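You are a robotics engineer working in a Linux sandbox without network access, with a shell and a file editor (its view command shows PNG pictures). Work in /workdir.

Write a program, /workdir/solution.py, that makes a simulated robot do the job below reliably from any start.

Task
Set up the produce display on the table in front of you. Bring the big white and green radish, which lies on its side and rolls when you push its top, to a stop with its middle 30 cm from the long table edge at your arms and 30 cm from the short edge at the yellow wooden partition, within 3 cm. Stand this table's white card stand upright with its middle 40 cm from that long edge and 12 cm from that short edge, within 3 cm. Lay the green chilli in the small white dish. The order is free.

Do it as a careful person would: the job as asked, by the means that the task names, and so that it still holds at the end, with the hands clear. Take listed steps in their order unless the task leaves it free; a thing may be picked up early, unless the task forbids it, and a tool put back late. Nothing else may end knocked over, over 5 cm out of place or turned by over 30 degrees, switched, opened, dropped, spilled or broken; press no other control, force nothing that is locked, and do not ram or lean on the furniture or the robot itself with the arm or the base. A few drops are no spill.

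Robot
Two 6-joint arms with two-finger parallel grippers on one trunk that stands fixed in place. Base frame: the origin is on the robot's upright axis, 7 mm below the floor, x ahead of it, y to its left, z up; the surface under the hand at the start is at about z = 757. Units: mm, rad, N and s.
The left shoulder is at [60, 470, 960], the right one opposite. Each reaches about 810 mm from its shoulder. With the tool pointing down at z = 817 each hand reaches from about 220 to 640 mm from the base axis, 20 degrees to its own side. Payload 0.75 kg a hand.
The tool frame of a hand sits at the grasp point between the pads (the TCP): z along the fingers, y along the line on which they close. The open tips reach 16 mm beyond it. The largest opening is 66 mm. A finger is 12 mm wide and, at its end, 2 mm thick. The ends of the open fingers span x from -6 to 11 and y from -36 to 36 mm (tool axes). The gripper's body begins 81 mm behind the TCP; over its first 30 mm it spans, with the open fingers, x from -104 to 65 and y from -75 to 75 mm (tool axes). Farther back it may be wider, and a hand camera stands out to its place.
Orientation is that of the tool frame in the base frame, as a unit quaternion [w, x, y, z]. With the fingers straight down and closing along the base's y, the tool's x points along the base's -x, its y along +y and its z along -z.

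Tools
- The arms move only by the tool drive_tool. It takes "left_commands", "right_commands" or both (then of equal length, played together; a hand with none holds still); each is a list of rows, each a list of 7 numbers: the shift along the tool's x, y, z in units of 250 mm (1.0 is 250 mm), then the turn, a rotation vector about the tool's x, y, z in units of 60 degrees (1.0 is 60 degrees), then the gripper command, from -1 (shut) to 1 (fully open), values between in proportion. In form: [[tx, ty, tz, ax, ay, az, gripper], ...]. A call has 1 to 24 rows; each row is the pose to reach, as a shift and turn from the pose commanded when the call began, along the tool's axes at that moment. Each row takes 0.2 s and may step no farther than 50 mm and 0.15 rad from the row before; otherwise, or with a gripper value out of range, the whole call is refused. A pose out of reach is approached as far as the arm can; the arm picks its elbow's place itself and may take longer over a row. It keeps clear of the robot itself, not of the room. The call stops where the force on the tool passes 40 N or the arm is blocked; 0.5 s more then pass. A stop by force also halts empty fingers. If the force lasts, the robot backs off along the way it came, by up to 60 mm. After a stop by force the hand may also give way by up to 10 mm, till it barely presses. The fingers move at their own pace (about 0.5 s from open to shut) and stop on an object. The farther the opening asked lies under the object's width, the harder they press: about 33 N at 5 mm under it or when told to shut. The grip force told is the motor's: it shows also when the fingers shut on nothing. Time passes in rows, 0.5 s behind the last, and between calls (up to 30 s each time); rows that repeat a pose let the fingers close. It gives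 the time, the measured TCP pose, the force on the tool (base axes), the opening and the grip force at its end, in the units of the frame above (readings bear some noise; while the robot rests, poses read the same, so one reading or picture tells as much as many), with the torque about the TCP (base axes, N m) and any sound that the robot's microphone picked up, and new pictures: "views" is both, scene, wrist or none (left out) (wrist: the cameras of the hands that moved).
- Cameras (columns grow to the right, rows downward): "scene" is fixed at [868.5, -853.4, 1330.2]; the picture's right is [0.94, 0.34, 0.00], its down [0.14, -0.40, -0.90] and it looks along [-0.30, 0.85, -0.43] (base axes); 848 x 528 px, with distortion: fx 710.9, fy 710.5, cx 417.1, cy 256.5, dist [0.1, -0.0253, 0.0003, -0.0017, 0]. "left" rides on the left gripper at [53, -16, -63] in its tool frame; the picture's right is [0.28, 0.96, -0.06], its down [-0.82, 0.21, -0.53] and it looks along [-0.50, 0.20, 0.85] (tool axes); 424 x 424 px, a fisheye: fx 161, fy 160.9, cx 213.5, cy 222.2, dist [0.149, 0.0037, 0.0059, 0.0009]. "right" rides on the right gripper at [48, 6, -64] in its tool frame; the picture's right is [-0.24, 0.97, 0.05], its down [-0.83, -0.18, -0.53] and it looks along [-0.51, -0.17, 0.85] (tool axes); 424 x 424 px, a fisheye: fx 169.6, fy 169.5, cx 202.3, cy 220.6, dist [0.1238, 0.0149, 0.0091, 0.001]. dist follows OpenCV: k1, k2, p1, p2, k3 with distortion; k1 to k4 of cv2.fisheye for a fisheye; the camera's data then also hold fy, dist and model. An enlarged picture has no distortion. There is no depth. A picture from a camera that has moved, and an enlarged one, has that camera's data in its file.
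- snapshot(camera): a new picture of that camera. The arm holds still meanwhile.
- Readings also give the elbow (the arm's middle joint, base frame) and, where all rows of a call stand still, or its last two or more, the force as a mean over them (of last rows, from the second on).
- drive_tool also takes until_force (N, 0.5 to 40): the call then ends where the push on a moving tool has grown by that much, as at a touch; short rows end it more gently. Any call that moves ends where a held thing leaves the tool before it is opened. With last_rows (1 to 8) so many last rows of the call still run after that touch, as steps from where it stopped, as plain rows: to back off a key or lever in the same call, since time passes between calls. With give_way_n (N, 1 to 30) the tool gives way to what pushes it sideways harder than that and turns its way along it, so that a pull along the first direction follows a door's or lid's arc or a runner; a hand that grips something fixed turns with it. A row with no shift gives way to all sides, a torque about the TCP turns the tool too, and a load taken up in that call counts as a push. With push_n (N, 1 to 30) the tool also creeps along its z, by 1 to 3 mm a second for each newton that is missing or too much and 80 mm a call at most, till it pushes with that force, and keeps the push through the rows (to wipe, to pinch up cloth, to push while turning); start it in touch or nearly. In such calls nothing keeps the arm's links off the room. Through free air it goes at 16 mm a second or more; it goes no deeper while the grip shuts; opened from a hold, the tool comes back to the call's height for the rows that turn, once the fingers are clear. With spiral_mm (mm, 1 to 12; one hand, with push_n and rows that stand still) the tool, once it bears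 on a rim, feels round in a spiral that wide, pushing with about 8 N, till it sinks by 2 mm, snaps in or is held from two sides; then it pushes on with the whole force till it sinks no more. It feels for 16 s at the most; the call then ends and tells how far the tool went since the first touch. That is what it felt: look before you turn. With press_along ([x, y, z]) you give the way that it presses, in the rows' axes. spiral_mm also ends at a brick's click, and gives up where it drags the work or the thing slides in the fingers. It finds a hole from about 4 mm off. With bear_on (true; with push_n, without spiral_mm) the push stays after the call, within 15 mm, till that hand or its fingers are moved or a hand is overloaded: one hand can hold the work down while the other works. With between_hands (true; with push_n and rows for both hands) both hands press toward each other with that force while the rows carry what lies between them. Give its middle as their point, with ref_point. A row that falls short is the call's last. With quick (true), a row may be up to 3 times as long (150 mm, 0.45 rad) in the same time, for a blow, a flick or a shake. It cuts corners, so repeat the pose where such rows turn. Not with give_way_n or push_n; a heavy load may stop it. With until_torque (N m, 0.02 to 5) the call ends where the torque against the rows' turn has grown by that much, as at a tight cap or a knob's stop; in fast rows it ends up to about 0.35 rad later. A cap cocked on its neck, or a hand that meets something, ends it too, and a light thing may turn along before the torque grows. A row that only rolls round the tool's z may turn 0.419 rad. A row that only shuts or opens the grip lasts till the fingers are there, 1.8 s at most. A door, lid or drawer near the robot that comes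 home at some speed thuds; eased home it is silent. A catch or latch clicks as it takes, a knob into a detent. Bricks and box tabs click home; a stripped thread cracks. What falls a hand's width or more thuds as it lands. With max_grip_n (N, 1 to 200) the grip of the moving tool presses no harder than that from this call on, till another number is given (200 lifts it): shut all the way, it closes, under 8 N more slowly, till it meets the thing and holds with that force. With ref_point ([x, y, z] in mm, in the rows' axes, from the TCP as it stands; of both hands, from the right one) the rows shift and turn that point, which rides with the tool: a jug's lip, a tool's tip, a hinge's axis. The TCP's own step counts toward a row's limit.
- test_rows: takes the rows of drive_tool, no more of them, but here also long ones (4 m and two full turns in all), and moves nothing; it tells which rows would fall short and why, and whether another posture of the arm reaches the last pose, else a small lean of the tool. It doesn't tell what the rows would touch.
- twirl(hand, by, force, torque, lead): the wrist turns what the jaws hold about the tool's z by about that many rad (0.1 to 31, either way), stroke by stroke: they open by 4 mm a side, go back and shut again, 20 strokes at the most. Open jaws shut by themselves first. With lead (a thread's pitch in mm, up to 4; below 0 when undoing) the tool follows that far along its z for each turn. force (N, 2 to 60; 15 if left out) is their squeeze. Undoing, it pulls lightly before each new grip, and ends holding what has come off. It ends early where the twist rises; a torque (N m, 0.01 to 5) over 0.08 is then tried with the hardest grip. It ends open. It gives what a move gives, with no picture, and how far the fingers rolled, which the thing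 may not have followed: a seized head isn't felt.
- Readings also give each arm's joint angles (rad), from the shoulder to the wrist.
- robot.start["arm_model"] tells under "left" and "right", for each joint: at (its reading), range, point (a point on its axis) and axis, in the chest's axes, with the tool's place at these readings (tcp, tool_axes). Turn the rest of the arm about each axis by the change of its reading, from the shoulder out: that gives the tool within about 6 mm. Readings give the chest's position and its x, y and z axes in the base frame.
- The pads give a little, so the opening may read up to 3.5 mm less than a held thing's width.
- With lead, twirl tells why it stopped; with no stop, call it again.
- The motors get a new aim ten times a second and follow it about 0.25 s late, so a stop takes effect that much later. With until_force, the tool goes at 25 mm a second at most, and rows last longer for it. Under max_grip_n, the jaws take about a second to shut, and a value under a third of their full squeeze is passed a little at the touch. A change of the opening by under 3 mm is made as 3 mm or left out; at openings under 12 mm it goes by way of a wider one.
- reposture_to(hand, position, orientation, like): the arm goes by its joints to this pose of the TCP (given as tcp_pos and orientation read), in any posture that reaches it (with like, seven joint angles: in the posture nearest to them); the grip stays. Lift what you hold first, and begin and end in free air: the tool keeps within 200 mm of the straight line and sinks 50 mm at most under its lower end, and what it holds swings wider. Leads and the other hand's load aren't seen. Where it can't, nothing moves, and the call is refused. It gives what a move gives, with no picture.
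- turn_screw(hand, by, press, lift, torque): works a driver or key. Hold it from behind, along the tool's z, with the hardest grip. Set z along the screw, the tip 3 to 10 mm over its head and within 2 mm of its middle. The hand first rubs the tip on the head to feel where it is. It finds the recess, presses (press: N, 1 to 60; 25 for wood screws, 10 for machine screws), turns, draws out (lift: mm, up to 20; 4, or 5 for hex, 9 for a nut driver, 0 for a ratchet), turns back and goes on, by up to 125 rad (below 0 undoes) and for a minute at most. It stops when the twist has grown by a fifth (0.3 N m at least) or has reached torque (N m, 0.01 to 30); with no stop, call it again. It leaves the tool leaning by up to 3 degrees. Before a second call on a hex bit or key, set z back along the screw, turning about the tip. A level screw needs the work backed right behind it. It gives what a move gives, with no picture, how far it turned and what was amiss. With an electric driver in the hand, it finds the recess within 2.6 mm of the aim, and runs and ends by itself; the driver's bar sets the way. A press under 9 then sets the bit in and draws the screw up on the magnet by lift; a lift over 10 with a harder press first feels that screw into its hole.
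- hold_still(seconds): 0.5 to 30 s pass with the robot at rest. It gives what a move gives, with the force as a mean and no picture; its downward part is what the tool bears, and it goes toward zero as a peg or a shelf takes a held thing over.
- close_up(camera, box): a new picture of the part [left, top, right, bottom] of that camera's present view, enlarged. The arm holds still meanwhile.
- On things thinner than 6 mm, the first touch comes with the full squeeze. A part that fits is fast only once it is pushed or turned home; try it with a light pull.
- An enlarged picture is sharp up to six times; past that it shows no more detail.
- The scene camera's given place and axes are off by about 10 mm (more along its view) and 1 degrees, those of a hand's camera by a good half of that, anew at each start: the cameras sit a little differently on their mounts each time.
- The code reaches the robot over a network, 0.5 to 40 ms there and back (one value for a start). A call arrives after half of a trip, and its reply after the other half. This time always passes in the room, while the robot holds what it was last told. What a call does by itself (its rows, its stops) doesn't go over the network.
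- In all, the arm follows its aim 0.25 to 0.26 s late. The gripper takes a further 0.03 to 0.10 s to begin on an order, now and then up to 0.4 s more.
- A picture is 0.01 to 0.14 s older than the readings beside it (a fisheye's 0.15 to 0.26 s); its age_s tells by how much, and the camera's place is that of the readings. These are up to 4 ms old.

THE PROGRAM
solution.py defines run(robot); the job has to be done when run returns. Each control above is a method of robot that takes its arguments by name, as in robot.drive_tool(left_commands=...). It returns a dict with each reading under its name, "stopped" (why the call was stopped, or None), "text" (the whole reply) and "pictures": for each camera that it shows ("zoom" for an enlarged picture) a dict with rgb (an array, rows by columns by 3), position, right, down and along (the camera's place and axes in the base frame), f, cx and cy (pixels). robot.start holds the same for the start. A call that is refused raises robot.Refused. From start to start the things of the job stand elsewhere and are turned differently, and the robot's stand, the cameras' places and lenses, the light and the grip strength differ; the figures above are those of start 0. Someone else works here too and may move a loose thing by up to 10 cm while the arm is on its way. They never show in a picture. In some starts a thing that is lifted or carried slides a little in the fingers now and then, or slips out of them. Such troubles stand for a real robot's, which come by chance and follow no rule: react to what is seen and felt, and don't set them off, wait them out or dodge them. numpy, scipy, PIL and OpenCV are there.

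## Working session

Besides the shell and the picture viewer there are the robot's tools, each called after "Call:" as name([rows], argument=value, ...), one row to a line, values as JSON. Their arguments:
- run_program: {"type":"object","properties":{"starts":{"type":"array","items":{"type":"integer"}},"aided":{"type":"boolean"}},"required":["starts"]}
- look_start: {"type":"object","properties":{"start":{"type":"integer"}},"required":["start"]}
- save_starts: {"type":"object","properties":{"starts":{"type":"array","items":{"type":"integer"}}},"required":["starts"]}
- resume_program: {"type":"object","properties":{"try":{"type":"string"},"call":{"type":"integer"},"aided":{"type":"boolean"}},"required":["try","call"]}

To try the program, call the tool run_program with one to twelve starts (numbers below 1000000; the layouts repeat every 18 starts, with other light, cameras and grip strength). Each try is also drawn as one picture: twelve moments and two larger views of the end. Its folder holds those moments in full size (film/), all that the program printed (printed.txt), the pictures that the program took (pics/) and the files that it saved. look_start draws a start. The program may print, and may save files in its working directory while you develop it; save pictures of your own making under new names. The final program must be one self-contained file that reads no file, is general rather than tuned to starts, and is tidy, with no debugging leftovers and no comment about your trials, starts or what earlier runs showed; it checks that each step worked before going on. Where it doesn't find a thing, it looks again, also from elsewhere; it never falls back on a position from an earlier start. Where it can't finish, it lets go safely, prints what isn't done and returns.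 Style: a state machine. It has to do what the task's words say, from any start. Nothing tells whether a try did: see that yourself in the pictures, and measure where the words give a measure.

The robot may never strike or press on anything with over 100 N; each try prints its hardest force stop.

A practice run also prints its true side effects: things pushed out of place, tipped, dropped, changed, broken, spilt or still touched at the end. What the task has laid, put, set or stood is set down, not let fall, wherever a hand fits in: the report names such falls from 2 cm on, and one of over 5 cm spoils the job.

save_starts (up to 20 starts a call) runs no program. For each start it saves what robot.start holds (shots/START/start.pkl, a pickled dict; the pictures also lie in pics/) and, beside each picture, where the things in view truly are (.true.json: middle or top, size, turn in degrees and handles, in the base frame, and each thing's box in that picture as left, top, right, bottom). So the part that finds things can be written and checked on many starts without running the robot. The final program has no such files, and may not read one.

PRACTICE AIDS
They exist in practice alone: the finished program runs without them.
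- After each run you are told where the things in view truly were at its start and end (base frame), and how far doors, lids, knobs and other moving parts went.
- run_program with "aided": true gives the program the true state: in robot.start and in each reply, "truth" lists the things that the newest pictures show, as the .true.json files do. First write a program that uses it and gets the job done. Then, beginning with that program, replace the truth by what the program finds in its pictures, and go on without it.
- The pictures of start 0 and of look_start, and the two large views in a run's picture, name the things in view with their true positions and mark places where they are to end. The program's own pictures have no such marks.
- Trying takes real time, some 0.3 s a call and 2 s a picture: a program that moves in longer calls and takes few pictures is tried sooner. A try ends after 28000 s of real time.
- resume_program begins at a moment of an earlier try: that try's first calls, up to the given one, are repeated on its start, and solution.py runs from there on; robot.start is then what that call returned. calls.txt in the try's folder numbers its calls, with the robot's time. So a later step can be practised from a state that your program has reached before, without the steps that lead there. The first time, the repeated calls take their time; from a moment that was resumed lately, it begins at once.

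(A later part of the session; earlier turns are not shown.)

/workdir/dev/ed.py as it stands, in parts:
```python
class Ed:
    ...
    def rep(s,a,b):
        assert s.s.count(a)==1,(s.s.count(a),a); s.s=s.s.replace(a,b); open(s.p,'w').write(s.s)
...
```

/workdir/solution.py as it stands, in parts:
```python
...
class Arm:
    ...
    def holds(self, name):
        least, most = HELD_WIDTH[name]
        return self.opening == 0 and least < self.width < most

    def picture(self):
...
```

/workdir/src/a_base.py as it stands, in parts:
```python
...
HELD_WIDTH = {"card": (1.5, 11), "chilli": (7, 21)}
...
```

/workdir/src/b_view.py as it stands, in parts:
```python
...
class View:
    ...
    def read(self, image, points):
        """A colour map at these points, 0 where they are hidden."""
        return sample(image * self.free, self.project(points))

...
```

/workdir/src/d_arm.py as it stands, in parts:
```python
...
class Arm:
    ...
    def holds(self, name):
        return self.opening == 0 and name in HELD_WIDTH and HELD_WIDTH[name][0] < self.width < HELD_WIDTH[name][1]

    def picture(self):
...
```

```bash
cd /workdir && python - <<'E'
exec(open('dev/ed.py').read())
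Ed('src/d_arm.py').rep('''        least, most = HELD_WIDTH[name]
        return self.opening == 0 and least < self.width < most
''','''        return self.opening == 0 and name in HELD_WIDTH and HELD_WIDTH[name][0] < self.width < HELD_WIDTH[name][1]
''')
E
grep -n "def holds" -A3 src/d_arm.py; cat dev/ed.py; cat dev/fault.py; cat dev/hook.py; cat src/e_plan.py
```

```text
217:    def holds(self, name):
218-        return self.opening == 0 and name in HELD_WIDTH and HELD_WIDTH[name][0] < self.width < HELD_WIDTH[name][1]
219-
220-    def picture(self):
class Ed:
    def __init__(s,f): s.p='/workdir/'+f; s.s=open(s.p).read()
    def rep(s,a,b):
        assert s.s.count(a)==1,(s.s.count(a),a); s.s=s.s.replace(a,b); open(s.p,'w').write(s.s)
    def block(s,a,b,new):
        i=s.s.index(a); j=s.s.index(b,i) if b else len(s.s); s.s=s.s[:i]+new+s.s[j:]; open(s.p,'w').write(s.s)

def _fault(note):
    """Injected troubles: stale beliefs, blind misses and drops."""
    st = {'rng': None}; done = set()
    def rng(job):
        if st['rng'] is None: st['rng'] = np.random.default_rng(int(abs(job.calibration.values[0]) * 1000) + SEED)
        return st['rng']
    def once(job, key, p):
        if key in done: return False
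        done.add(key); return rng(job).random() < p
    choose = Job.choose
    def choose2(self):
        nxt = choose(self)
        if self.plan:
            n = self.plan.name
            if n == 'chilli' and np.allclose(self.plan.end[:2], self.things['dish'][:2]) and 'staledish' not in done: n = 'dish'
            if once(self, 'stale' + n, P_STALE):
                d = rng(self).uniform(35, 100) * heading(rng(self).uniform(0, 6.28))
                if n == 'card': d[1] = -abs(d[1])
                if self.things[n][0] + d[0] < 60: d[0] = -d[0]
                self.things[n][:2] += d; note('FAULT stale', n, d); return choose(self)
        return nxt
    choose2.__name__ = 'choose'; Job.choose = choose2
    appr = Job.approach
    def appr2(self, *a):
        arm, grasp = appr(self, *a)
        if once(self, 'blind' + self.plan.name, P_BLIND):
            d = rng(self).uniform(30, 70) * heading(arm.outward(grasp) + np.pi + rng(self).uniform(-1.4, 1.4))
            if self.plan.name == 'card': d[1] = -abs(d[1])
            if grasp[0] + d[0] < 40: d[0] = 0
            grasp = grasp + np.r_[d, 0, 0, 0, 0]; self.things[self.plan.name][:2] += d; self.plan = self.plan._replace(grasp=grasp); note('FAULT blind', self.plan.name, d)
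        return arm, grasp
    Job.approach = appr2
    carry = Job.carry
    def carry2(self, poses):
        n = self.plan.name; poses = list(poses)
        todish = n == 'chilli' and np.allclose(self.plan.end[:2], self.things['dish'][:2])
        if len(poses) > 2 and once(self, f'drop{n}{todish}', P_DROP):
            k = rng(self).integers(1, len(poses) - 1); at = poses[k]
            if todish:
                k = len(poses) - 2; r = rng(self).uniform(35, 75); at = poses[-1].copy(); at[:2] += r * heading(bearing(poses[-3] - poses[-1])); note('at', r)
            carry(self, poses[:k]); self.arm.move(at, step=8) if todish else None
            note('FAULT drop', n); self.arm.opening = self.arm.width + 9; self.arm.move(at, step=8); self.arm.grip(0)
            return carry(self, poses[k + 1:])
        return carry(self, poses)
    Job.carry = carry2


# ---- development wrapper
import pickle as _pk, builtins as _b, traceback as _tb, time as _time, sys as _sys
_run = run
_NM = {'radish': 'r', 'card stand': 'c', 'side dish': 'd', 'green chilli': 'h'}
class _Spy:
    def __init__(s, robot):
        s._r = robot; s.start = robot.start; s.Refused = robot.Refused; s.n = 0; s.truth = {}; s.t = 0; s._t(robot.start)
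    def _t(s, r):
        s.t = r.get('t', s.t)
        for t in r.get('truth') or []: s.truth[t['name']] = t
    def __getattr__(s, n):
        def f(**k):
            r = getattr(s._r, n)(**k); s.n += 1; s._t(r); return r
        return f
def run(robot):
    global print, find_things, find_again
    spy = _Spy(robot); f = open('notes.txt', 'w'); tr = open('trace.txt', 'w'); F = []
    def note(*a):
        for g in (f, tr): _b.print(f'[{spy.n} {spy.t:.0f}s]', *a, file=g, flush=True)
    def print(*a): note(*a); _b.print(*a)
    np.set_printoptions(precision=1, suppress=True, linewidth=200)
    def true():
        if not spy.truth: return {}
        t = spy.truth['table two inner end']; a0 = (t['yaw'] % 360 - 180); o0 = np.array(t['top']) + rot(a0*DEG*UP) @ [-400, 265, 0.]
        return {_NM[k]: [*((v['centre'] - o0) @ rot(a0*DEG*UP)).round().astype(int).tolist(), int(v['yaw'] - a0), v['tilt']] for k, v in spy.truth.items() if k in _NM}
    def wrapm(n):
        o = getattr(Job, n)
        def g(self, *a, **k):
            note('>', n)
            try: return o(self, *a, **k)
            finally:
                if n == 'choose' and self.plan: p = self.plan; g = p.grasp; note('   ', p.name, p.arm.side, 'cost %d yaw %d pitch %d roll %d detour %d' % (p.cost, g[3]/DEG, round(g[4:]@heading(g[3])/DEG), round(g[4:]@heading(g[3]+np.pi/2)/DEG), p.detour), g[:2] - self.things[p.name][:2], p.end[:2])
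                if n in ('search', 'lay_chilli'):
                    note('   ', {k[:2]: (v*[1,1,57.3,100]).round().astype(int).tolist() for k, v in self.things.items() if v is not None})
                    if spy.truth: note('    true', true())
        g.__name__ = n
        setattr(Job, n, g)
    for n in ('calibrate', 'check', 'search', 'choose', 'follow_dish', 'straddle_radish', 'slide_radish', 'take_card', 'stand_card', 'take_chilli', 'carry_chilli', 'lay_chilli', 'pass_chilli', 'let_go'):
        wrapm(n)
    on = Arm._note; last = {}
    def _note(s, rep):
        on(s, rep)
        if spy.n:
            fr = _sys._getframe(2); p = s.pose(); c = s.pose(s.commanded)
            o = [spy.n, s.side[0], fr.f_back.f_code.co_name[:9] + '/' + fr.f_code.co_name[:7], p[:3], 'cmd', (c-p)[:3].round().astype(int), 'Fz', s.lift_force, 'w', s.width]
            if 'poses' in fr.f_locals: o += ['err', (p - fr.f_locals['poses'][-1])[:3]]
            T = true(); o += [f'{k}{v}' for k, v in T.items() if last.get(k) != v]; last.update(T)
            o += [f'{k}: {v}' for k, v in rep.items() if 'sound' in k or (k == 'stopped' and v)]
            _b.print(*o, file=tr, flush=True)
    Arm._note = _note
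    vi = View.__init__
    def init(s, arm, p): vi(s, arm, p); s.w = arm.width
    View.__init__ = init
    pk = lambda v: dict(lens=v.lens, position=v.position, axes=v.axes, side=v.arm.side, mount=v.arm.mount, width=v.w)
    f1, f2 = find_things, find_again
    def find_things(views, *x): F.append((spy.n, 'all', [pk(v) for v in views], None, dict(spy.truth))); return f1(views, *x)
    def find_again(name, view, things): F.append((spy.n, name, [pk(view)], dict(things), dict(spy.truth))); return f2(name, view, things)
    if '_fault' in globals(): _fault(note)
    t0 = _time.process_time()
    try: _run(spy)
    except Exception:
        note(_tb.format_exc()); raise
    finally:
        note('cpu', _time.process_time() - t0)
        _pk.dump(F, open('finds.pkl', 'wb'))

# ---------------------------------------------------------------- planning

Plan = collections.namedtuple("Plan", "name cost arm grasp end detour")
EASY_COST = 200


def radish_grasps(radish):
    """Costs and poses with the open fingers astride the radish's top: it is too thick to grip."""
    for along, flip, pitch, roll in itertools.product((5, -15), (0, np.pi), range(-40, 41, 10), range(-24, 25, 6)):
        radius = radish[3] * np.interp(along, *RADISH_PROFILE.T)
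        rise, yaw = np.sqrt(max(radius ** 2 - (OPEN / 2) ** 2, 0)), radish[2] + flip
        xy = radish[:2] + along * heading(radish[2]) - rise * np.sin(roll * DEG) * heading(yaw + np.pi / 2)
        z = radish[3] * RADISH_RADIUS + rise * np.cos(roll * DEG)
        yield 5 - along + pitch ** 2 / 40 + roll ** 2 / 5, tool_pose(xy, z, yaw, pitch * DEG, roll * DEG)


def card_grasps(card):
    """Costs and poses with the fingers on both faces of the card, near its top."""
    for short, flip, pitch in itertools.product((0, 12, 25, 38), (0, np.pi), range(20, 81, 5)):
        yaw = card[2] + flip
        yield (2 * short + (pitch - 30) ** 2 / 30,
               tool_pose(card[:2] - short * heading(yaw), card[3] * CARD_HEIGHT - 34, yaw, pitch * DEG))


def chilli_grasps(chilli, dish):
    """Costs and poses, at carrying height, with the fingers on both sides of the chilli and off the dish's rim."""
    spots = ((0, 0), (0, 10), (0, -10), (20, 8), (20, -8), (-20, 8), (-20, -8))
    for spot, flip, pitch, roll in itertools.product(spots, (0, np.pi), (-20, -10, 0, 10, 20, 28), (-10, 0, 10)):
        fingers = placed(box_points([spot[0]], spot[1] + sides(AJAR + 4), [0]), chilli)[:, :2]
        off_rim = norm(fingers - dish[:2]) - dish[3] * DISH_RADIUS
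        if norm(chilli[:2] - dish[:2]) < DISH_RADIUS:
            off_rim = abs(off_rim)
        yield (4 * norm(np.array(spot)) + pitch ** 2 / 30 + roll ** 2 / 5 + 15 * max(0, 15 - off_rim.min()),
               tool_pose(fingers.mean(0), CARRY_HEIGHT, chilli[2] + flip, pitch * DEG, roll * DEG))


def way_between(arm, first, last, detour, step):
    """Poses from first (left out) to last on a bow that bulges to the left by detour."""
    poses = np.array(between(arm.unwound(first), arm.unwound(last), step))
    bulge = detour * np.sin(np.linspace(0, np.pi, len(poses) + 1)[1:])
    poses[:, :2] += np.outer(bulge, heading(bearing(last - first) + np.pi / 2))
    return poses


def plan_transfer(name, things, arms, grasps, ends, spared=None):
    """The cheapest way to bring a thing to one of the ends (costs and sightings), or None."""
    thing = things[name]
    points = placed(SURFACES[name], thing)
    tree = cKDTree(np.vstack([PARTITION] + [placed(SURFACES[other], sighting) for other, sighting in things.items()
                                            if other not in (name, spared) and sighting is not None]))

    def crowding(grasp, poses):
        load = (points - grasp[:3]) @ rot(grasp[3] * UP)
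        gaps = [tree.query(np.vstack([hand_points(pose), load @ rot(-pose[3] * UP) + pose[:3]]))[0].min()
                for pose in (grasp, *poses)]
        near_edge = max(0, EDGE_MARGIN - poses[:, 0].min())
        return np.sum(np.maximum(0, 35 - np.array(gaps)) ** 2) / 10 + 3 * near_edge

    options = [(grasp_cost + end_cost + norm(end[:2] - arm.shoulder()[:2]) / 20, arm, grasp, end)
               for (grasp_cost, grasp), arm in itertools.product(grasps, arms) if arm.reaches(grasp)
               for end_cost, end in ends]
    best = None
    for cost, arm, grasp, end in sorted(options, key=lambda option: option[0]):
        if best and cost >= best.cost:
            break
        last = carried(grasp, thing, end)
        cost += 5 * abs(arm.unwound(last)[3] - arm.unwound(grasp)[3])
        for detour in (0, 40, -40, 80, -80, 130, -130):
            if best and cost + abs(detour) / 10 >= best.cost or not arm.reaches(last):
                break
            poses = way_between(arm, grasp, last, detour, 30)
            total = cost + abs(detour) / 10 + crowding(grasp, poses)
            if (not best or total < best.cost) and all(arm.reaches(pose, spare=12) for pose in poses):
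                best = Plan(name, total, arm, grasp, end, detour)
    return best


def cheapest(plans):
    return min((plan for plan in plans if plan), key=lambda plan: plan.cost, default=None)


def plan_to_mark(name, things, arms):
    """Bring the radish or the card stand to its mark, or part of the way if no arm reaches both."""
    thing = things[name]
    ends = [(4000 * (1 - share), np.r_[thing[:2] + share * (GOALS[name] - thing[:2]), thing[2:]])
            for share in (1, 0.8, 0.55, 0.3)]
    return plan_transfer(name, things, arms, (radish_grasps if name == "radish" else card_grasps)(thing), ends)


def plan_to_dish(things, arms, grasps):
    """Bring the chilli into the dish, or to a spot on the table where the other arm can take over."""
    chilli, calibration = things["chilli"], arms[0].calibration
    ends = [(0, np.r_[things["dish"][:2], chilli[2] + turn * DEG, 1]) for turn in range(0, 360, 20)]
    direct = plan_transfer("chilli", things, arms, grasps, ends, spared="dish")
    if direct and direct.cost < EASY_COST:
        return direct
    ends = []
    for shift in box_points(range(-30, 91, 30), range(-80, 81, 40), [0])[:, :2]:
        xy = calibration.on_table(MIDWAY + shift)
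        gain = norm(chilli[:2] - calibration.on_table(MIDWAY)) - norm(shift)
        if gain > 30 and min(xy[0], -xy[1]) > EDGE_MARGIN and norm(xy - GRILL_MIDDLE) > GRILL_RADIUS + 70:
            ends += [(norm(shift) / 5, np.r_[xy, flip - calibration.yaw(), 1]) for flip in (0, np.pi)]
    return cheapest([direct, plan_transfer("chilli", things, arms, grasps, ends)])
```

```bash
cd /workdir && cat src/b_view.py src/c_find.py
```

```text
# ---------------------------------------------------------------- pictures

def sample(image, pixels, order=1):
    return map_coordinates(image, [pixels[..., 1], pixels[..., 0]], order=order)


class View:
    """A picture of a hand camera, with its colour maps and its place in the table frame."""

    def __init__(self, arm, picture):
        self.arm, self.joints, self.lens = arm, arm.joints, picture
        self.position, self.axes = arm.mount
        self.free = self._free_pixels(arm.width)
        red, green, blue = cv2.split(cv2.GaussianBlur(picture["rgb"].astype(np.float32), (0, 0), 0.7))
        self.wood = red - 0.6 * blue
        self.grey = 1 - (red - blue) / (red + 10)
        free = self.free > 0
        top = free & (self.wood >= np.percentile(self.wood[free], 75))
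        level = np.median(red[top])
        blueness, greenness = blue / (red + 8), green / (red + 8)
        top_blue, top_green = min(np.median(blueness[top]), 0.4), min(np.median(greenness[top]), 0.7)
        self.wood /= level
        self.white = (np.clip((blueness - top_blue) / (0.7 - top_blue), 0, 1)
                      * np.clip((green / level - 0.25) / 0.15, 0, 1))
        self.green = (np.clip((greenness - top_green) / (1.0 - top_green), 0, 1)
                      * np.clip(((green - blue) / (green + 8) - 0.25) / 0.15, 0, 1))
        self.pale = np.clip((greenness - top_green) / (0.92 - top_green), 0, 1) * np.clip(green / level / 0.2, 0, 1)

    def _free_pixels(self, width):
        """Pixels inside the lens's circle and off the fingers; the camera is still in the tool frame."""
        rows, columns = np.indices(self.lens["rgb"].shape[:2])
        free = np.uint8(np.hypot(columns - self.lens["cx"], rows - self.lens["cy"]) < 1.29 * self.lens["f"])
        for side in (1, -1):
            slices = []
            for back in np.linspace(-5, 75, 12):
                points = box_points(np.linspace(-10 - 0.3 * back, 15 + 0.12 * back, 6),
                                    side * (width / 2 + np.linspace(-5, 8 + 0.4 * back, 6)), [16 - back])
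                slices.append(self.project(points[self.facing(points, 0.1)]))
            for pair in zip(slices, slices[1:]):
                if len(pair[0]):
                    cv2.fillConvexPoly(free, cv2.convexHull(np.int32(np.vstack(pair))), 0)
        return free

    def moved(self, position, axes):
        view = copy.copy(self)
        view.position, view.axes = position, axes
        return view

    def project(self, points):
        local = (points - self.position) @ self.axes
        across = norm(local[..., :2]) + 1e-9
        angle = np.minimum(np.arctan2(across, local[..., 2]), 1.7)
        radius = angle * np.polyval([*self.lens["dist"][::-1], 1], angle ** 2)
        return (local[..., :2] * (radius / across)[..., None] * [self.lens["f"], self.lens["fy"]]
                + [self.lens["cx"], self.lens["cy"]])

    def facing(self, points, cosine):
        rays = points - self.position
        return rays @ self.axes[:, 2] > cosine * norm(rays)

    def sees(self, points):
        return sample(self.free, self.project(points), 0) > 0

    def read(self, image, points):
        """A colour map at these points, 0 where they are hidden."""
        return sample(image * self.free, self.project(points))

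    def normals(self, points, tangents):
        """Unit normals in the picture, to the left of the tangents."""
        along = self.project(points + 0.5 * tangents / norm(tangents)[:, None]) - self.project(points)
        return np.c_[along[:, 1], -along[:, 0]] / (norm(along)[:, None] + 1e-9)

    def spaced(self, points, gap):
        """Indices of the visible ones of a row of points, thinned to one in every gap pixels."""
        way = np.r_[0, np.cumsum(norm(np.diff(self.project(points), axis=0)))]
        chosen = np.unique(way // gap, return_index=True)[1]
        return chosen[self.sees(points[chosen])]

    def edges(self, image, points, normals, reach):
        """Where a map falls most along the normals, within reach pixels, and by how much."""
        blur = max(0.7, reach / 7)
        shifts = np.arange(-reach - 3 * blur, reach + 3 * blur + 0.1, 0.5)
        centres = self.project(points)
        pixels = centres[:, None] + normals[:, None] * shifts[:, None]
        fall = -gaussian_filter1d(sample(image, pixels), 2 * blur, axis=1, order=1) * 5 * blur
        before, here, after = fall[:, :-2], fall[:, 1:-1], fall[:, 2:]
        shifts = shifts[1:-1]
        usable = (here >= before) & (here > after) & (abs(shifts) <= reach) & (sample(self.free, pixels[:, 1:-1], 0) > 0)
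        best = (np.arange(len(points)), np.argmax(usable * here * (1 - 0.35 * (shifts / reach) ** 2), axis=1))
        fine = 0.25 * (before[best] - after[best]) / np.minimum(before[best] - 2 * here[best] + after[best], -1e-9)
        return centres + normals * (shifts[best[1]] + fine * usable[best])[:, None], here[best] * usable[best]


# ---------------------------------------------------------------- the table and the arms' errors

LONG_EDGE, SHORT_EDGE, GRILL_RING = 0, 1, 4


def table_outline(eye):
    """Points, tangents and numbers of the table's rounded edges and its grill ring, as seen from eye."""
    corners = np.array([[0, -TABLE_LENGTH, 0], [0, 0, 0], [TABLE_WIDTH, 0, 0], [TABLE_WIDTH, -TABLE_LENGTH, 0]])
    rows = []
    for number, (first, last) in enumerate(zip(corners, np.roll(corners, -1, axis=0))):
        length = norm(last - first)
        along = (last - first) / length
        outward = np.cross(UP, along)
        axis = first - EDGE_RADIUS * (outward + UP)
        to_eye = np.array([(eye - axis) @ outward, (eye - axis) @ UP])
        grazed = heading(bearing(to_eye) - np.arccos(min(1, EDGE_RADIUS / norm(to_eye))))
        start = axis + EDGE_RADIUS * (grazed[0] * outward + grazed[1] * UP)
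        rows += [np.r_[start + way * along, along, number] for way in np.arange(25, length - 25, 6)]
    rows += [np.r_[spoke + np.r_[GRILL_MIDDLE, 0], spoke[1], -spoke[0], 0, GRILL_RING]
             for spoke in ring_points(GRILL_RADIUS, 1, 90)]
    rows = np.array(rows)
    rays = rows[:, :3] - eye
    crossing = eye + rays * (abs(PARTITION_Y - eye[1]) / (abs(rays[:, 1]) + 1e-6))[:, None]
    at_partition = (rows[:, 6] == SHORT_EDGE) & (crossing[:, 0] > PARTITION_X - 25) & (crossing[:, 2] > -700)
    rows = rows[~at_partition]
    return rows[:, :3], rows[:, 3:6], rows[:, 6]


def corner_guesses(view):
    """The likeliest [x, y, yaw] of the table's corner in a picture that is placed over the table top."""
    cell = 6
    axis = np.arange(-900, 900, cell)
    flat = grid(axis, axis, 0)
    below = np.r_[view.position[:2], 0]
    found = []
    for yaw in np.arange(-60, 61, 3) * DEG:
        points = flat @ rot(yaw * UP).T + below
        pixels = view.project(points)
        seen = cv2.erode(sample(view.free, pixels, 0), np.ones((5, 5)))
        by_x, by_y = np.gradient(cv2.GaussianBlur(sample(view.wood, pixels), (0, 0), 1.2))
        long_edge = cv2.dilate(np.clip((by_x - 2 * abs(by_y)) / 0.06, 0, 1) * seen, np.ones((5, 1)))
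        short_edge = cv2.dilate(np.clip((-by_y - 2 * abs(by_x)) / 0.06, 0, 1) * seen, np.ones((1, 5)))
        inside = cv2.blur(long_edge, (80, 1), anchor=(79, 0))
        beyond = cv2.blur(long_edge, (30, 1), anchor=(0, 0))
        score = np.maximum(inside - 0.3 * beyond, 0) * cv2.blur(short_edge, (1, 45), anchor=(0, 0))
        best = np.unravel_index(score.argmax(), score.shape)
        found.append((score[best], np.r_[points[best][:2], yaw]))
    guesses = []
    for score, guess in sorted(found, key=lambda item: -item[0]):
        if score > 0.05 and all(norm((guess - other) * [1, 1, 400]) > 90 for other in guesses):
            guesses.append(guess)
    return guesses[:3]


class Calibration:
    """The table's place in the base frame, and each arm's joint offsets and camera mount error."""

    ARM_SPREAD = np.r_[np.array([0.8, 0.6, 0.6, 3, 2, 3]) * DEG, 4, 4, 4, np.full(3, 0.5 * DEG)]
    SPREAD = np.r_[30, 30, 9, 4 * DEG, ARM_SPREAD, ARM_SPREAD]
    PLAY = np.r_[1.5, 1.5, 1.5, np.full(3, 0.3 * DEG)]
    OWN = {"left": np.r_[0:16], "right": np.r_[0:4, 16:28]}

    def __init__(self, corner=(0, 0, 0)):
        self.values = np.r_[corner[:2], TABLE_HEIGHT, corner[2], np.zeros(24)]
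        self.covariance = np.diag(self.SPREAD ** 2)
        self.agreeing, self.checked = np.zeros(5), 0

    def yaw(self):
        return self.values[3]

    def frame(self):
        return self.values[:3], rot(self.yaw() * UP)

    def on_table(self, xy):
        """A place given in the base frame, in the table frame."""
        origin, turn = self.frame()
        return (xy - origin[:2]) @ turn[:2, :2]

    def offsets(self, arm):
        return self.values[self.OWN[arm.side]][4:10]

    def place(self, view, own=None):
        """The view, moved to where its camera was if the table's and its arm's values are these."""
        own = self.values[self.OWN[view.arm.side]] if own is None else own
        tcp, axes, _ = view.arm.forward(view.joints + own[4:10])
        position, turn = view.arm.mount
        back = rot(-own[3] * UP)
        return view.moved(back @ (tcp + axes @ (position + own[10:13]) - own[:3]),
                          back @ axes @ rot(own[13:16]) @ turn)

    def _edge_misses(self, view, own, reach):
        """How far the table's outline lies off the picture's edges, with slopes and edge numbers."""
        seen = self.place(view, own)
        points, tangents, numbers = table_outline(seen.position)
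        chosen = seen.spaced(points, 8)
        points, numbers, normals = points[chosen], numbers[chosen], seen.normals(points[chosen], tangents[chosen])
        ring = numbers == GRILL_RING
        pixels, contrast = seen.edges(view.wood, points, normals, reach)
        pixels[ring], contrast[ring] = seen.edges(view.grey, points[ring], normals[ring], reach)
        sharp = contrast > 0.07

        def misses(values):
            return np.sum((self.place(view, values).project(points[sharp]) - pixels[sharp]) * normals[sharp], 1)

        return *slopes(misses, own, self.SPREAD[:16] / 100), numbers[sharp], len(points)

    def absorb(self, views, reaches):
        """Fit the values to the table's outline in these views; gives the views, placed."""
        size = len(self.values)
        prior = np.r_[self.values, np.zeros(6 * len(views))]
        information = np.diag(np.r_[np.zeros(size), np.tile(self.PLAY ** -2.0, len(views))])
        information[:size, :size] = np.linalg.inv(self.covariance + np.diag((self.SPREAD / 100) ** 2))
        picks = [np.eye(len(prior))[self.OWN[view.arm.side]] for view in views]
        for index, pick in enumerate(picks):
            pick[10:, size + 6 * index:size + 6 * index + 6] = np.eye(6)
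        state = prior.copy()
        for reach in reaches:
            misses, jacobians, numbers, counts = zip(*(self._edge_misses(view, pick @ state, reach)
                                                       for view, pick in zip(views, picks)))
            misses, jacobian = np.concatenate(misses), np.vstack([j @ pick for j, pick in zip(jacobians, picks)])
            step, total = robust_step(jacobian, misses, max(0.9, reach / 5), information, state - prior)
            state += step
        self.values, self.covariance = state[:size], np.linalg.inv(total)[:size, :size]
        self.agreeing = np.bincount(np.concatenate(numbers)[abs(misses) < 1.5].astype(int), minlength=5)
        self.checked = sum(counts)
        return [self.place(view, pick @ state) for view, pick in zip(views, picks)]

    def trusted(self):
        """Whether the last views bore out both edges that the job measures from."""
        return (self.agreeing[LONG_EDGE] >= 20 and self.agreeing[SHORT_EDGE] >= 6
                and self.agreeing.sum() >= 0.6 * self.checked)


FINE = (7, 5, 3, 3)
COARSE_TO_FINE = (24, 20, 14, 10, *FINE)


def locate_table(views):
    """The calibration that fits these views best, or None if they don't show the table."""
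    fits = [Calibration(guess) for view in views for guess in corner_guesses(Calibration().place(view))]
    for fit in fits:
        fit.absorb(views, COARSE_TO_FINE)
    return max((fit for fit in fits if fit.trusted()), key=lambda fit: fit.agreeing.sum(), default=None)


# ---------------------------------------------------------------- finding the things

def outline(view, corners):
    """The outline of a convex part in a view, as weights of its corners: points and tangents."""
    rays = corners - view.position
    rays /= norm(rays)[:, None]
    ahead = rays.mean(0) / norm(rays.mean(0))
    across = np.cross(view.axes[:, 1], ahead)
    flat = rays @ np.c_[across, np.cross(ahead, across)] / np.maximum(rays @ ahead, 0.05)[:, None]
    hull = cv2.convexHull(np.float32(1000 * flat), returnPoints=False).ravel()
    unit = np.eye(len(corners))
    points, tangents = [], []
    for first, last in zip(hull, np.roll(hull, -1)):
        count = int(norm(corners[last] - corners[first]) / 4) + 1
        for share in (np.arange(count) + 0.5) / count:
            points.append((1 - share) * unit[first] + share * unit[last])
            tangents.append(unit[last] - unit[first])
    return np.array(points), np.array(tangents)


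def covered(view, parts, margin=3):
    """The pixels that these convex parts hide."""
    mask = np.zeros_like(view.free)
    for corners in parts:
        if view.facing(corners, 0.4).any():
            cv2.fillPoly(mask, [np.int32(view.project(outline(view, corners)[0] @ corners).round())], 1)
    return cv2.dilate(mask, np.ones((2 * margin + 1, 2 * margin + 1)))


def without(view, things):
    """The view with these things, given by name, taken as hidden."""
    view = copy.copy(view)
    parts = [placed(part, sighting) for name, sighting in things.items() if sighting is not None
             for part in PARTS[name]]
    view.free = view.free * (1 - covered(view, parts))
    return view


def outline_misses(name, view, sighting, reach):
    """For each part: how far its outline lies off the picture's edges, slopes, and the points tried."""
    colour = view.pale if name == "radish" else view.white
    for index, part in enumerate(PARTS[name]):
        corners = placed(part, sighting)
        weights, tangents = outline(view, corners)
        chosen = view.spaced(weights @ corners, 4)
        in_front = covered(view, [placed(other, sighting) for other in PARTS[name][:index]])
        chosen = chosen[sample(in_front, view.project(weights[chosen] @ corners), 0) == 0]
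        own, points = weights[chosen] @ part, weights[chosen] @ corners
        normals = view.normals(points, tangents[chosen] @ corners)
        per_mm = view.lens["f"] / norm(corners.mean(0) - view.position)
        pixels, contrast = view.edges(colour, points, normals, np.clip(reach * per_mm, 2.5, 20))
        sharp = contrast > 0.12

        def misses(values):
            away = view.project(placed(own[sharp], values)) - pixels[sharp]
            return np.sum(away * normals[sharp], 1) / (0.7 + 1.2 * per_mm)

        yield *slopes(misses, sighting, [0.1, 0.1, 0.001, 0.001]), len(points)


def fit_outline(name, views, guess, scale_spread):
    """Fit a thing to its outline; gives the sighting and the share of the outline that bears it out."""
    information = np.diag(np.array([40, 40, 0.4, scale_spread]) ** -2.0)
    sighting = np.array(guess, float)
    for reach in (20, 20, 14, 9, 6, 4):
        misses, jacobians, counts = zip(*(part for view in views for part in outline_misses(name, view, sighting, reach)))
        misses = np.concatenate(misses)
        sighting += robust_step(np.vstack(jacobians), misses, reach / 4, information, sighting - guess)[0]
    if not 0.8 < sighting[3] < 1.3:
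        return sighting, 0.0
    return sighting, np.sum(abs(misses) < 1.5) / max(sum(counts), 20)


TOP_X, TOP_Y = np.arange(-10, TABLE_WIDTH, 4.0), np.arange(-900, 10, 4.0)


def plan_view(view, colour, z):
    """A colour map as seen from straight above, for things at height z."""
    return view.read(colour, grid(TOP_X, TOP_Y, z))


def peaks(score, least, count):
    """The cells of the highest, separate tops of a map."""
    score, cells = score.copy(), []
    while len(cells) < count and score.max() > least:
        cells.append(np.unravel_index(score.argmax(), score.shape))
        cv2.circle(score, (int(cells[-1][1]), int(cells[-1][0])), 14, 0, -1)
    return cells


def disc(radius, size):
    inside = np.float32(norm(np.indices((size, size)).T - size // 2) <= radius)
    return inside / inside.sum()


def radish_guesses(views):
    """Wide green patches, with the way from their white side."""
    yaws = np.arange(0, 360, 6) * DEG
    tail = box_points(np.arange(-130, -50, 10), sides(60, 7), [RADISH_RADIUS])
    for view in views:
        patches = cv2.filter2D(plan_view(view, view.green, RADISH_RADIUS), -1, disc(10, 21))
        for i, j in peaks(patches, 0.15, 2):
            green = np.array([TOP_X[i], TOP_Y[j]])
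            tails = np.array([placed(tail, np.r_[green, yaw, 1]) for yaw in yaws])
            whiteness = (sum(other.read(other.white, tails).sum(1) for other in views)
                         / (sum(other.sees(tails).sum(1) for other in views) + 10))
            if whiteness.max() > 0.25:
                yaw = yaws[whiteness.argmax()]
                yield np.r_[green - 48 * heading(yaw), wrap(yaw), 1]


def dish_guesses(views):
    """White discs with no white around them."""
    around = np.float32((disc(17, 35) > 0) & (disc(14.5, 35) == 0))
    for view in views:
        discs = cv2.filter2D(plan_view(view, view.white, DISH_HEIGHT), -1, disc(12, 35) - around / around.sum())
        for i, j in peaks(discs, 0.3, 2):
            yield np.array([TOP_X[i], TOP_Y[j], 0, 1])


def card_guesses(views):
    """Lines on the table over which the views agree that it is white up to a card's height."""
    total, weight = 0, 0
    for view in views:
        levels = [view.project(grid(TOP_X, TOP_Y, z)) for z in np.linspace(10, CARD_HEIGHT - 15, 7)]
        total = total + sum(sample(np.minimum(2 * view.white, 1) * view.free, pixels) for pixels in levels)
        weight = weight + sum(sample(np.float32(view.free), pixels) for pixels in levels)
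    columns = np.float32(total / (weight + 5))
    yaws = np.arange(-90, 90, 10) * DEG
    lines = []
    for yaw in yaws:
        cells = np.int32(np.round(12 + np.outer(sides(22, 45), heading(yaw))))
        kernel = np.zeros((25, 25), np.float32)
        np.add.at(kernel, tuple(cells.T), 1 / len(cells))
        lines.append(cv2.filter2D(columns, -1, kernel))
    for i, j in peaks(np.max(lines, 0) - 0.5 * cv2.blur(columns, (25, 25)), 0.15, 4):
        for turn in (0, 20 * DEG, -20 * DEG):
            yield np.array([TOP_X[i], TOP_Y[j], yaws[np.argmax([line[i, j] for line in lines])] + turn, 1])


GUESSES = {"radish": radish_guesses, "dish": dish_guesses, "card": card_guesses}
HIDDEN_BY = {"radish": (), "dish": ("radish",), "card": ("radish", "dish"), "chilli": ("radish",)}


def find_solid(name, views, last=None):
    """Where the radish, the dish or the card stand is in these views, or None."""
    guesses = [] if last is None else [last]
    for guess in GUESSES[name](views):
        if all(norm(guess[:2] - other[:2]) > 10 or abs(wrap(guess[2] - other[2])) > 0.2 for other in guesses):
            guesses.append(guess if last is None else np.r_[guess[:3], last[3]])
    # Seen edge-on, the card's size can't be told from its distance, so a known size is kept.
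    scale_spread = 0.005 if name == "card" and last is not None else 0.05
    fits = [fit_outline(name, views, guess, scale_spread) for guess in guesses
            if norm(guess[:2] - GRILL_MIDDLE) > GRILL_RADIUS - 50]
    sighting, share = max(fits, key=lambda fit: fit[1], default=(None, 0))
    return sighting if share > 0.6 else None


def chilli_in(view, z):
    """The most chilli-like thin green streak in a view, taken to lie at height z, or None."""
    points = grid(np.arange(-10, TABLE_WIDTH, 1.5), np.arange(-1000, 10, 1.5), z)
    pixels = view.project(points)
    count, labels, stats, _ = cv2.connectedComponentsWithStats(np.uint8(sample(view.green * view.free, pixels) > 0.5))
    streaks = []
    for label in range(1, count):
        if not 150 < stats[label, cv2.CC_STAT_AREA] < 1200:
            continue
        streak = points[labels == label][:, :2]
        middle = streak.mean(0)
        along, across = np.linalg.svd(streak - middle, full_matrices=False)[2]
        way = (streak - middle) @ along
        length, width = np.ptp(way), 4 * np.std((streak - middle) @ across)
        middle = middle + along * (way.max() + way.min()) / 2
        whole = view.sees(np.c_[middle + np.outer(sides(length + 12, 7), along), np.full(7, z)]).all()
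        if whole and 60 < length < 115 and width < 0.33 * length:
            on_grill = norm(middle - GRILL_MIDDLE) < GRILL_RADIUS
            streaks.append((abs(length - CHILLI_LENGTH) + 100 * on_grill, np.r_[middle, bearing(along), 1]))
    return min(streaks, key=lambda item: item[0], default=(0, None))[1]


def find_chilli(views, z):
    """Where the chilli is, by the view that has it nearest and most from above, or None."""
    found = [(view, chilli_in(view, z)) for view in views]
    found = [(view.position[2] + 2 * norm(view.position[:2] - sighting[:2])
              + 1000 * (norm(sighting[:2] - GRILL_MIDDLE) < GRILL_RADIUS), sighting)
             for view, sighting in found if sighting is not None]
    return min(found, key=lambda item: item[0], default=(0, None))[1]


def held_chilli(view, pose, z):
    """Where the chilli is that the fingers hold at height z, by its end under the camera; or None."""
    points = grid(np.arange(-80, 50), np.arange(-25, 25), z)
    in_hand = np.r_[pose[[0, 1, 3]], 1]
    green = sample(view.green, view.project(placed(points, in_hand))) > 0.5
    rows = np.flatnonzero(green.sum(1) >= 2)
    rows = max(np.split(rows, np.flatnonzero(np.diff(rows) > 3) + 1), key=len)
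    if len(rows) < 20:
        return None
    end, body = points[rows[0]][green[rows[0]]].mean(0), points[rows][green[rows]].mean(0)
    middle = np.array([end[0] + CHILLI_LENGTH / 2, (end[1] + body[1]) / 2, z])
    return np.r_[placed(middle, in_hand)[:2], in_hand[2:]]


def find_thing(name, views, things):
    """Where a thing is in these views, or None; things holds what is known so far."""
    views = [without(view, {other: things[other] for other in HIDDEN_BY[name]}) for view in views]
    if name != "chilli":
        return find_solid(name, views, things[name])
    chilli, dish = find_chilli(views, CHILLI_IN_DISH), things["dish"]
    if chilli is not None and dish is not None and norm(chilli[:2] - dish[:2]) < DISH_RADIUS:
        return chilli
    return find_chilli(views, CHILLI_RADIUS)


def find_things(views):
    things = dict.fromkeys(HIDDEN_BY)
    for name in things:
        things[name] = find_thing(name, views, things)
    return things


def find_again(name, view, things):
    """A known thing in a new view, with its yaw counted on from the known one; or None."""
    seen, yaw = find_thing(name, [view], things), things[name][2]
    if seen is not None:
        ways = 1 if name == "radish" else 2
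        seen[2] = yaw + wrap(ways * (seen[2] - yaw)) / ways
    return seen
```

```bash
cd /workdir && ls runs | tail -12; ls runs/013_start23; cat runs/013_start23/notes.txt | head -60; cat runs/013_start23/printed.txt; head -5 runs/013_start23/trace.txt; cat dev/moved.py
```

```text
012_start108
012_start109
012_start110
012_start111
013_start18
013_start21
013_start22
013_start23
013_start25
013_start26
013_start27
013_start34
calls.txt
film
film.png
finds.pkl
notes.txt
pics
printed.txt
solution.py
trace.txt
[5 6s] > calibrate
[25 47s] > search
[25 47s]     {'ra': [251, -354, 0, 110], 'di': [82, -245, -1, 107], 'ca': [423, -48, 6, 103], 'ch': [100, -468, 60, 100]}
[25 47s]     true {'r': [258, -351, 45, 0, 0], 'c': [429, -43, 93, 6, 0], 'h': [107, -464, 7, 59, 0], 'd': [88, -242, 15, 111, 0]}
[25 47s] > choose
[25 47s]     radish left cost 63 yaw 0 pitch 30 roll -6 detour 0 [5.  3.4] [ 300. -300.]
[25 47s] > straddle_radish
[45 84s] > slide_radish
[52 94s] > check
[62 112s] > search
[62 112s]     {'ra': [295, -299, -2, 110], 'di': [82, -245, -1, 107], 'ca': [422, -48, 6, 103], 'ch': [98, -468, 60, 100]}
[62 112s]     true {'r': [302, -297, 45, -1, 0], 'c': [429, -43, 93, 6, 0], 'h': [107, -464, 7, 59, 0], 'd': [88, -242, 15, 111, 0]}
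[62 112s] > choose
[62 112s]     card left cost 34 yaw 6 pitch 35 roll 0 detour 0 [0. 0.] [ 400. -120.]
[62 112s] FAULT stale card [ 83.9 -16.6]
[62 112s] > choose
[62 112s]     card left cost 63 yaw 6 pitch 60 roll 0 detour 0 [0. 0.] [ 400. -120.]
[62 112s] > take_card
[66 125s] Setback in take_card: the card isn't where it was
[66 125s] > let_go
[66 125s] > check
[75 142s] > search
[75 142s]     {'ra': [295, -299, -2, 110], 'di': [82, -245, -2, 107], 'ca': [422, -48, 6, 103], 'ch': [99, -467, 60, 100]}
[75 142s]     true {'r': [302, -297, 45, -1, 0], 'c': [429, -43, 93, 6, 0], 'h': [107, -464, 7, 59, 0], 'd': [88, -242, 15, 111, 0]}
[75 142s] > choose
[75 142s]     card left cost 34 yaw 6 pitch 35 roll 0 detour 0 [0. 0.] [ 400. -120.]
[75 142s] > take_card
[83 166s] > stand_card
[85 168s] FAULT drop card
[98 184s] > check
[108 201s] > search
[108 201s]     {'ra': [295, -299, -2, 110], 'di': [82, -244, -1, 106], 'ca': [409, -121, 5, 103], 'ch': [98, -469, 60, 100]}
[108 201s]     true {'r': [302, -297, 45, -1, 0], 'c': [415, -117, 93, 6, 0], 'h': [107, -464, 7, 59, 0], 'd': [88, -242, 15, 111, 0]}
[108 201s] > choose
[108 201s]     chilli right cost 34 yaw 60 pitch 10 roll 0 detour 0 [0. 0.] [  81.6 -244.5]
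[108 201s] > take_chilli
[137 235s] > carry_chilli
[137 235s] at 68.68125999567397
[141 242s] FAULT drop chilli
[144 247s] Setback in carry_chilli: the chilli slipped out
[144 247s] > let_go
[147 252s] > check
[157 272s] > search
[157 272s]     {'ra': [295, -299, -2, 110], 'di': [138, -172, -3, 107], 'ca': [409, -121, 5, 103], 'ch': [105, -334, 43, 100]}
[157 272s]     true {'r': [302, -297, 45, -1, 0], 'c': [415, -117, 93, 6, 0], 'h': [113, -328, 7, 44, 180], 'd': [145, -168, 15, 111, 0]}
[157 272s] > choose
[157 272s]     chilli left cost 23 yaw 222 pitch 0 roll 0 detour 0 [0. 0.] [ 138. -172.]
[157 272s] > take_chilli
[177 301s] > carry_chilli
[181 309s] > lay_chilli
[187 316s]     {'ra': [295, -299, -2, 110], 'di': [142, -169, -2, 103], 'ca': [409, -121, 5, 103], 'ch': [137, -173, -136, 100]}
[187 316s]     true {'r': [302, -297, 45, -1, 0], 'c': [415, -117, 93, 6, 0], 'h': [132, -179, 27, 48, 166], 'd': [144, -169, 15, 111, 0]}
[187 316s] > check
[197 336s] > search
[197 336s]     {'ra': [295, -299, -2, 110], 'di': [138, -173, -8, 107], 'ca': [409, -121, 5, 103], 'ch': [125, -185, 50, 100]}
[197 336s]     true {'r': [302, -297, 45, -1, 0], 'c': [415, -117, 93, 6, 0], 'h': [132, -179, 27, 48, 166], 'd': [144, -169, 15, 111, 0]}
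[197 336s] > choose
[198 343s] Done: the radish is 5 mm from its place.
[198 343s] Done: the card is 9 mm from its place.
[198 343s] Done: the chilli is 18 mm from its place.
Setback in take_card: the card isn't where it was
Setback in carry_chilli: the chilli slipped out
Done: the radish is 5 mm from its place.
Done: the card is 9 mm from its place.
Done: the chilli is 18 mm from its place.
1 l move/_follow [301.8 200.4 342.2] cmd [-2  0  8] Fz -6.8 w 66.0 err [ 1.8  0.4 -7.8] r[258, -351, 45, 0, 0] c[429, -43, 93, 6, 0] h[107, -464, 7, 59, 0] d[88, -242, 15, 111, 0]
2 l find_tabl/picture [301.6 200.4 342.7] cmd [-2  0  7] Fz -5.3 w 66.0
3 r move/_follow [ 388.3 -153.5  243.7] cmd [0 0 6] Fz -6.8 w 66.0 err [-0.5 -0.4 -6.3]
4 r move/_follow [ 301.2 -196.9  348.3] cmd [-2 -4  6] Fz 2.9 w 66.0 err [ 1.2  3.1 -1.7]
5 r find_tabl/picture [ 301.2 -196.9  348.3] cmd [-2 -4  6] Fz 2.2 w 66.0
exec(open('/workdir/dev/off.py').read())
for run in sorted(glob.glob('/workdir/runs/'+sys.argv[1])):
    T=start_truth(run); N=open(run+'/notes.txt').read().splitlines()
    l=[x for x in N if "{'ra" in x][0]; th={k[:2]:v for k,v in eval(l[l.index('{'):]).items()}
    print(run[-8:],[int(norm(th[n[:2]][:2]-in_table(T,n)[:2]+[6.5,3.5])) if n[:2] in th else None for n in NAMES],sum('> check' in x for x in N),end=' | ')
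```

```bash
cd /workdir && sed -n '/^\[108 201s\] > take_chilli/,/^\[157 272s\] > choose/p' runs/013_start23/trace.txt | cut -c1-210; sed -n '/> stand_card/,/> check/p' runs/013_start23/trace.txt | cut -c1-200
```

```text
[108 201s] > take_chilli
109 r move/_follow [  88.1 -484.1  243.9] cmd [-3 -2  6] Fz 0.7 w 43.9 err [-1.9 -1.8 -6.1]
110 r move/_follow [  91.1 -477.2  137.9] cmd [-1 -2 -8] Fz 7.1 w 43.9 err [1.1 5.1 7.2]
111 r look/picture [  91.1 -477.2  137.9] cmd [-1 -2 -8] Fz 7.1 w 43.9
112 r move/_follow [  96.3 -469.4   55.7] cmd [-2 -4 -7] Fz 7.3 w 43.9 err [-0.  -0.  -1.1]
113 r look/picture [  96.4 -469.4   55.3] cmd [-2 -4 -6] Fz 6.1 w 43.9
114 r move/_follow [  96.1 -470.2   39.4] cmd [ 0  0 -4] Fz 4.6 w 43.9 err [-1.7 -4.1 -2.6]
115 r move/_follow [  98.2 -468.2   39.8] cmd [ 2  6 11] Fz -7.7 w 43.9 err [ 0.5 -2.2 -2.2]
116 r move/_follow [  96.6 -467.7   40.6] cmd [ 1  6 11] Fz -11.3 w 43.9 err [-1.2 -1.7 -1.4]
117 r move/_follow [  97.6 -464.2   18.6] cmd [-3 -2 -8] Fz 5.9 w 43.9 err [-0.2  1.8  2.6]
118 r touch_dow/nudge [  98.2 -463.6   15.6] cmd [-4 -3 -8] Fz 5.7 w 43.9
119 r touch_dow/nudge [  98.1 -463.8   12.4] cmd [-3 -3 -7] Fz 5.5 w 43.9
120 r touch_dow/nudge [  98.1 -463.7    9.9] cmd [-3 -3 -8] Fz 6.1 w 43.9
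121 r touch_dow/nudge [  98.2 -463.5    6.4] cmd [-4 -3 -7] Fz 7.2 w 43.9
122 r touch_dow/nudge [  98.2 -463.6    4.2] cmd [-4 -3 -8] Fz 6.7 w 43.9
123 r touch_dow/nudge [  98.  -463.3    1.7] cmd [-3 -3 -9] Fz 5.4 w 43.9
124 r touch_dow/nudge [  98.  -463.1    0. ] cmd [ -3  -4 -10] Fz 8.5 w 43.9
125 r touch_dow/nudge [  98.1 -463.     0. ] cmd [ -4  -4 -13] Fz 17.2 w 43.9
126 r lift_off/ease [  98.1 -463.    -0. ] cmd [0 0 0] Fz 2.3 w 43.9
127 r lift_off/nudge [  98.  -463.1   -0.1] cmd [0 0 2] Fz -2.7 w 43.9
128 r lift_off/nudge [  98.  -463.2   -0.1] cmd [0 0 3] Fz -4.2 w 43.9
129 r lift_off/nudge [  97.8 -464.3    0. ] cmd [0 1 5] Fz -5.4 w 43.9
130 r lift_off/nudge [  97.4 -464.8   -0. ] cmd [1 2 6] Fz -7.2 w 43.9
131 r lift_off/nudge [  96.8 -465.7   -0.2] cmd [1 3 8] Fz -8.6 w 43.9
132 r lift_off/nudge [  96.3 -466.2   -0.3] cmd [2 3 9] Fz -9.4 w 43.9
133 r lift_off/nudge [  95.6 -467.4   -0.3] cmd [ 3  4 11] Fz -10.2 w 43.9
134 r lift_off/nudge [  95.6 -467.4    0.8] cmd [ 3  4 11] Fz -9.8 w 43.9
135 r take_hold/grip [  95.8 -466.3    2.4] cmd [ 2  3 10] Fz -2.0 w 14.2 h[104, -462, 7, 59, 0]
136 r take_hold/grip [  95.8 -466.3    2.4] cmd [ 2  3 10] Fz -1.2 w 14.2
137 r move/_follow [  95.8 -466.1   37.7] cmd [ 4  4 12] Fz -10.9 w 14.2 err [-0.1  0.2 -0.4] h[104, -462, 43, 59, 0]
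[137 235s] > carry_chilli
[137 235s] at 68.68125999567397
138 r move/_follow [  94.6 -423.3   36.1] cmd [-1  1 -5] Fz 1.6 w 14.2 err [ 0.1 -2.1 -2. ] h[103, -418, 41, 59, 1]
139 r move/_follow [  91.8 -376.    37.1] cmd [-2  0 -4] Fz 2.2 w 14.2 err [ 0.5  0.3 -1.1] h[100, -372, 42, 59, 1]
140 r move/_follow [  88.1 -331.1   36.7] cmd [-2  0 -3] Fz 1.6 w 14.2 err [ 0.   0.3 -1.4] h[96, -327, 41, 60, 1]
141 r move/_follow [  87.  -310.    37.8] cmd [-2  0 -3] Fz 1.9 w 14.2 err [ 0.4  0.3 -0.3] h[95, -306, 42, 59, 1]
[141 242s] FAULT drop chilli
142 r move/_follow [  87.  -309.7   37.9] cmd [-3 -1 -3] Fz 1.5 w 23.4 err [ 0.5  0.6 -0.2] h[113, -328, 7, 44, 180]
143 r carry2/grip [  86.8 -309.2   38.1] cmd [-2 -1 -3] Fz 2.0 w 0.0 d[138, -176, 15, 111, 0]
144 r move/_follow [  83.2 -242.1   38.4] cmd [-4  1 -4] Fz 1.9 w 0.0 err [ 1.6 -0.3  0.3] d[145, -168, 15, 111, 0]
[144 247s] Setback in carry_chilli: the chilli slipped out
[144 247s] > let_go
145 r let_go/ease [  83.4 -240.9   39.9] cmd [-1 -1 -4] Fz 0.7 w 0.0
146 r let_go/grip [  83.4 -240.6   38.8] cmd [-2 -1 -3] Fz 1.7 w 44.2
147 r move/_follow [  83.7 -242.4   87. ] cmd [-1  5 26] Fz -7.9 w 44.2 err [  0.2  -1.8 -11.8]
[147 252s] > check
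148 r move/_follow [  64.3 -288.1  251.5] cmd [-2 -2 22] Fz -6.0 w 66.0 err [-1.   0.8  1.5]
149 r move/_follow [ 146.2 -500.2  337.3] cmd [-1 -4  9] Fz 7.7 w 66.0 err [-3.8 -0.2  7.3]
150 r pictures/picture [ 146.3 -500.6  337.3] cmd [-1 -4  9] Fz 8.0 w 66.0
151 r move/_follow [ 252.6 -326.9  306.2] cmd [ 1  3 -3] Fz -6.4 w 66.0 err [-1.   0.5  6.2]
152 r pictures/picture [ 252.7 -326.8  306.3] cmd [ 1  3 -4] Fz -6.8 w 66.0
153 r move/_follow [  76.1 -830.2  341.5] cmd [-2  1  2] Fz 2.0 w 66.0 err [-2.3 -1.1  1.5]
154 l move/_follow [ 120.9 -185.   335.9] cmd [ 0 -2 -4] Fz -12.7 w 66.0 err [-4.  -4.5  5.9]
155 l pictures/picture [ 121.  -184.9  336. ] cmd [ 0 -2 -4] Fz -12.9 w 66.0
156 l move/_follow [261.9 -51.9 290.3] cmd [1 0 7] Fz 6.7 w 66.0 err [ 1.6 -2.1 -9.7]
157 l pictures/picture [261.9 -51.9 290.3] cmd [1 0 7] Fz 6.6 w 66.0
[157 272s] > search
[157 272s]     {'ra': [295, -299, -2, 110], 'di': [138, -172, -3, 107], 'ca': [409, -121, 5, 103], 'ch': [105, -334, 43, 100]}
[157 272s]     true {'r': [302, -297, 45, -1, 0], 'c': [415, -117, 93, 6, 0], 'h': [113, -328, 7, 44, 180], 'd': [145, -168, 15, 111, 0]}
[157 272s] > choose
[83 166s] > stand_card
84 l move/_follow [424.1 -46.9 158. ] cmd [ 3 -1 16] Fz -6.7 w 5.3 err [-1.9  2.6 -8.2] c[426, -42, 98, 6, 1]
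85 l move/_follow [419.9 -68.  163.7] cmd [ 2 -1 19] Fz -6.9 w 5.3 err [-0.2 -1.7 -2.5] c[423, -63, 104, 6, 0]
[85 168s] FAULT drop card
86 l move/_follow [416.1 -83.7 168.8] cmd [ 1 -2 16] Fz -6.2 w 14.5 err [1.5 0.6 2.6] c[420, -71, 95, 11, 3]
87 l carry2/grip [416.  -84.2 170. ] cmd [ 1 -1 15] Fz -0.6 w 5.3 c[421, -79, 95, 6, 1]
88 l carry2/grip [416.  -84.2 170. ] cmd [ 1 -1 15] Fz 0.3 w 5.3
89 l move/_follow [ 410.5 -101.1  168.6] cmd [-2 -3 -5] Fz 0.7 w 5.3 err [1.4 1.2 2.3] c[416, -96, 94, 7, 1]
90 l move/_follow [ 404.  -118.5  168. ] cmd [-2 -4 -7] Fz 0.6 w 5.3 err [0.4 1.8 1.8] c[410, -114, 93, 7, 0]
91 l move/_follow [ 406.7 -120.8  167.6] cmd [ -6  -4 -19] Fz 15.9 w 5.3 err [ 3.1 -0.5 11.4] c[413, -116, 93, 6, 0]
92 l touch_dow/nudge [ 407.3 -121.   167.6] cmd [ -6  -3 -22] Fz 18.2 w 5.3
93 l touch_dow/nudge [ 407.7 -121.4  167.7] cmd [ -7  -3 -26] Fz 17.5 w 5.3 c[414, -116, 93, 6, 0]
94 l touch_dow/nudge [ 408.7 -122.   167.6] cmd [ -8  -2 -28] Fz 20.2 w 5.3 c[414, -117, 93, 6, 0]
95 l stand_car/ease [ 408.8 -122.2  167.8] cmd [-1 -1 -2] Fz 7.4 w 5.3 c[415, -117, 93, 6, 0]
96 l stand_car/grip [ 407.7 -122.3  165.6] cmd [ 0 -1  1] Fz 4.6 w 20.5
97 l stand_car/grip [ 407.1 -123.   165.2] cmd [1 0 1] Fz -1.1 w 66.0
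98 l move/_follow [ 350.5 -129.9  224.9] cmd [-3  1 19] Fz 0.5 w 66.0 err [ -3.2  -3.4 -12.6]
[98 184s] > check
```

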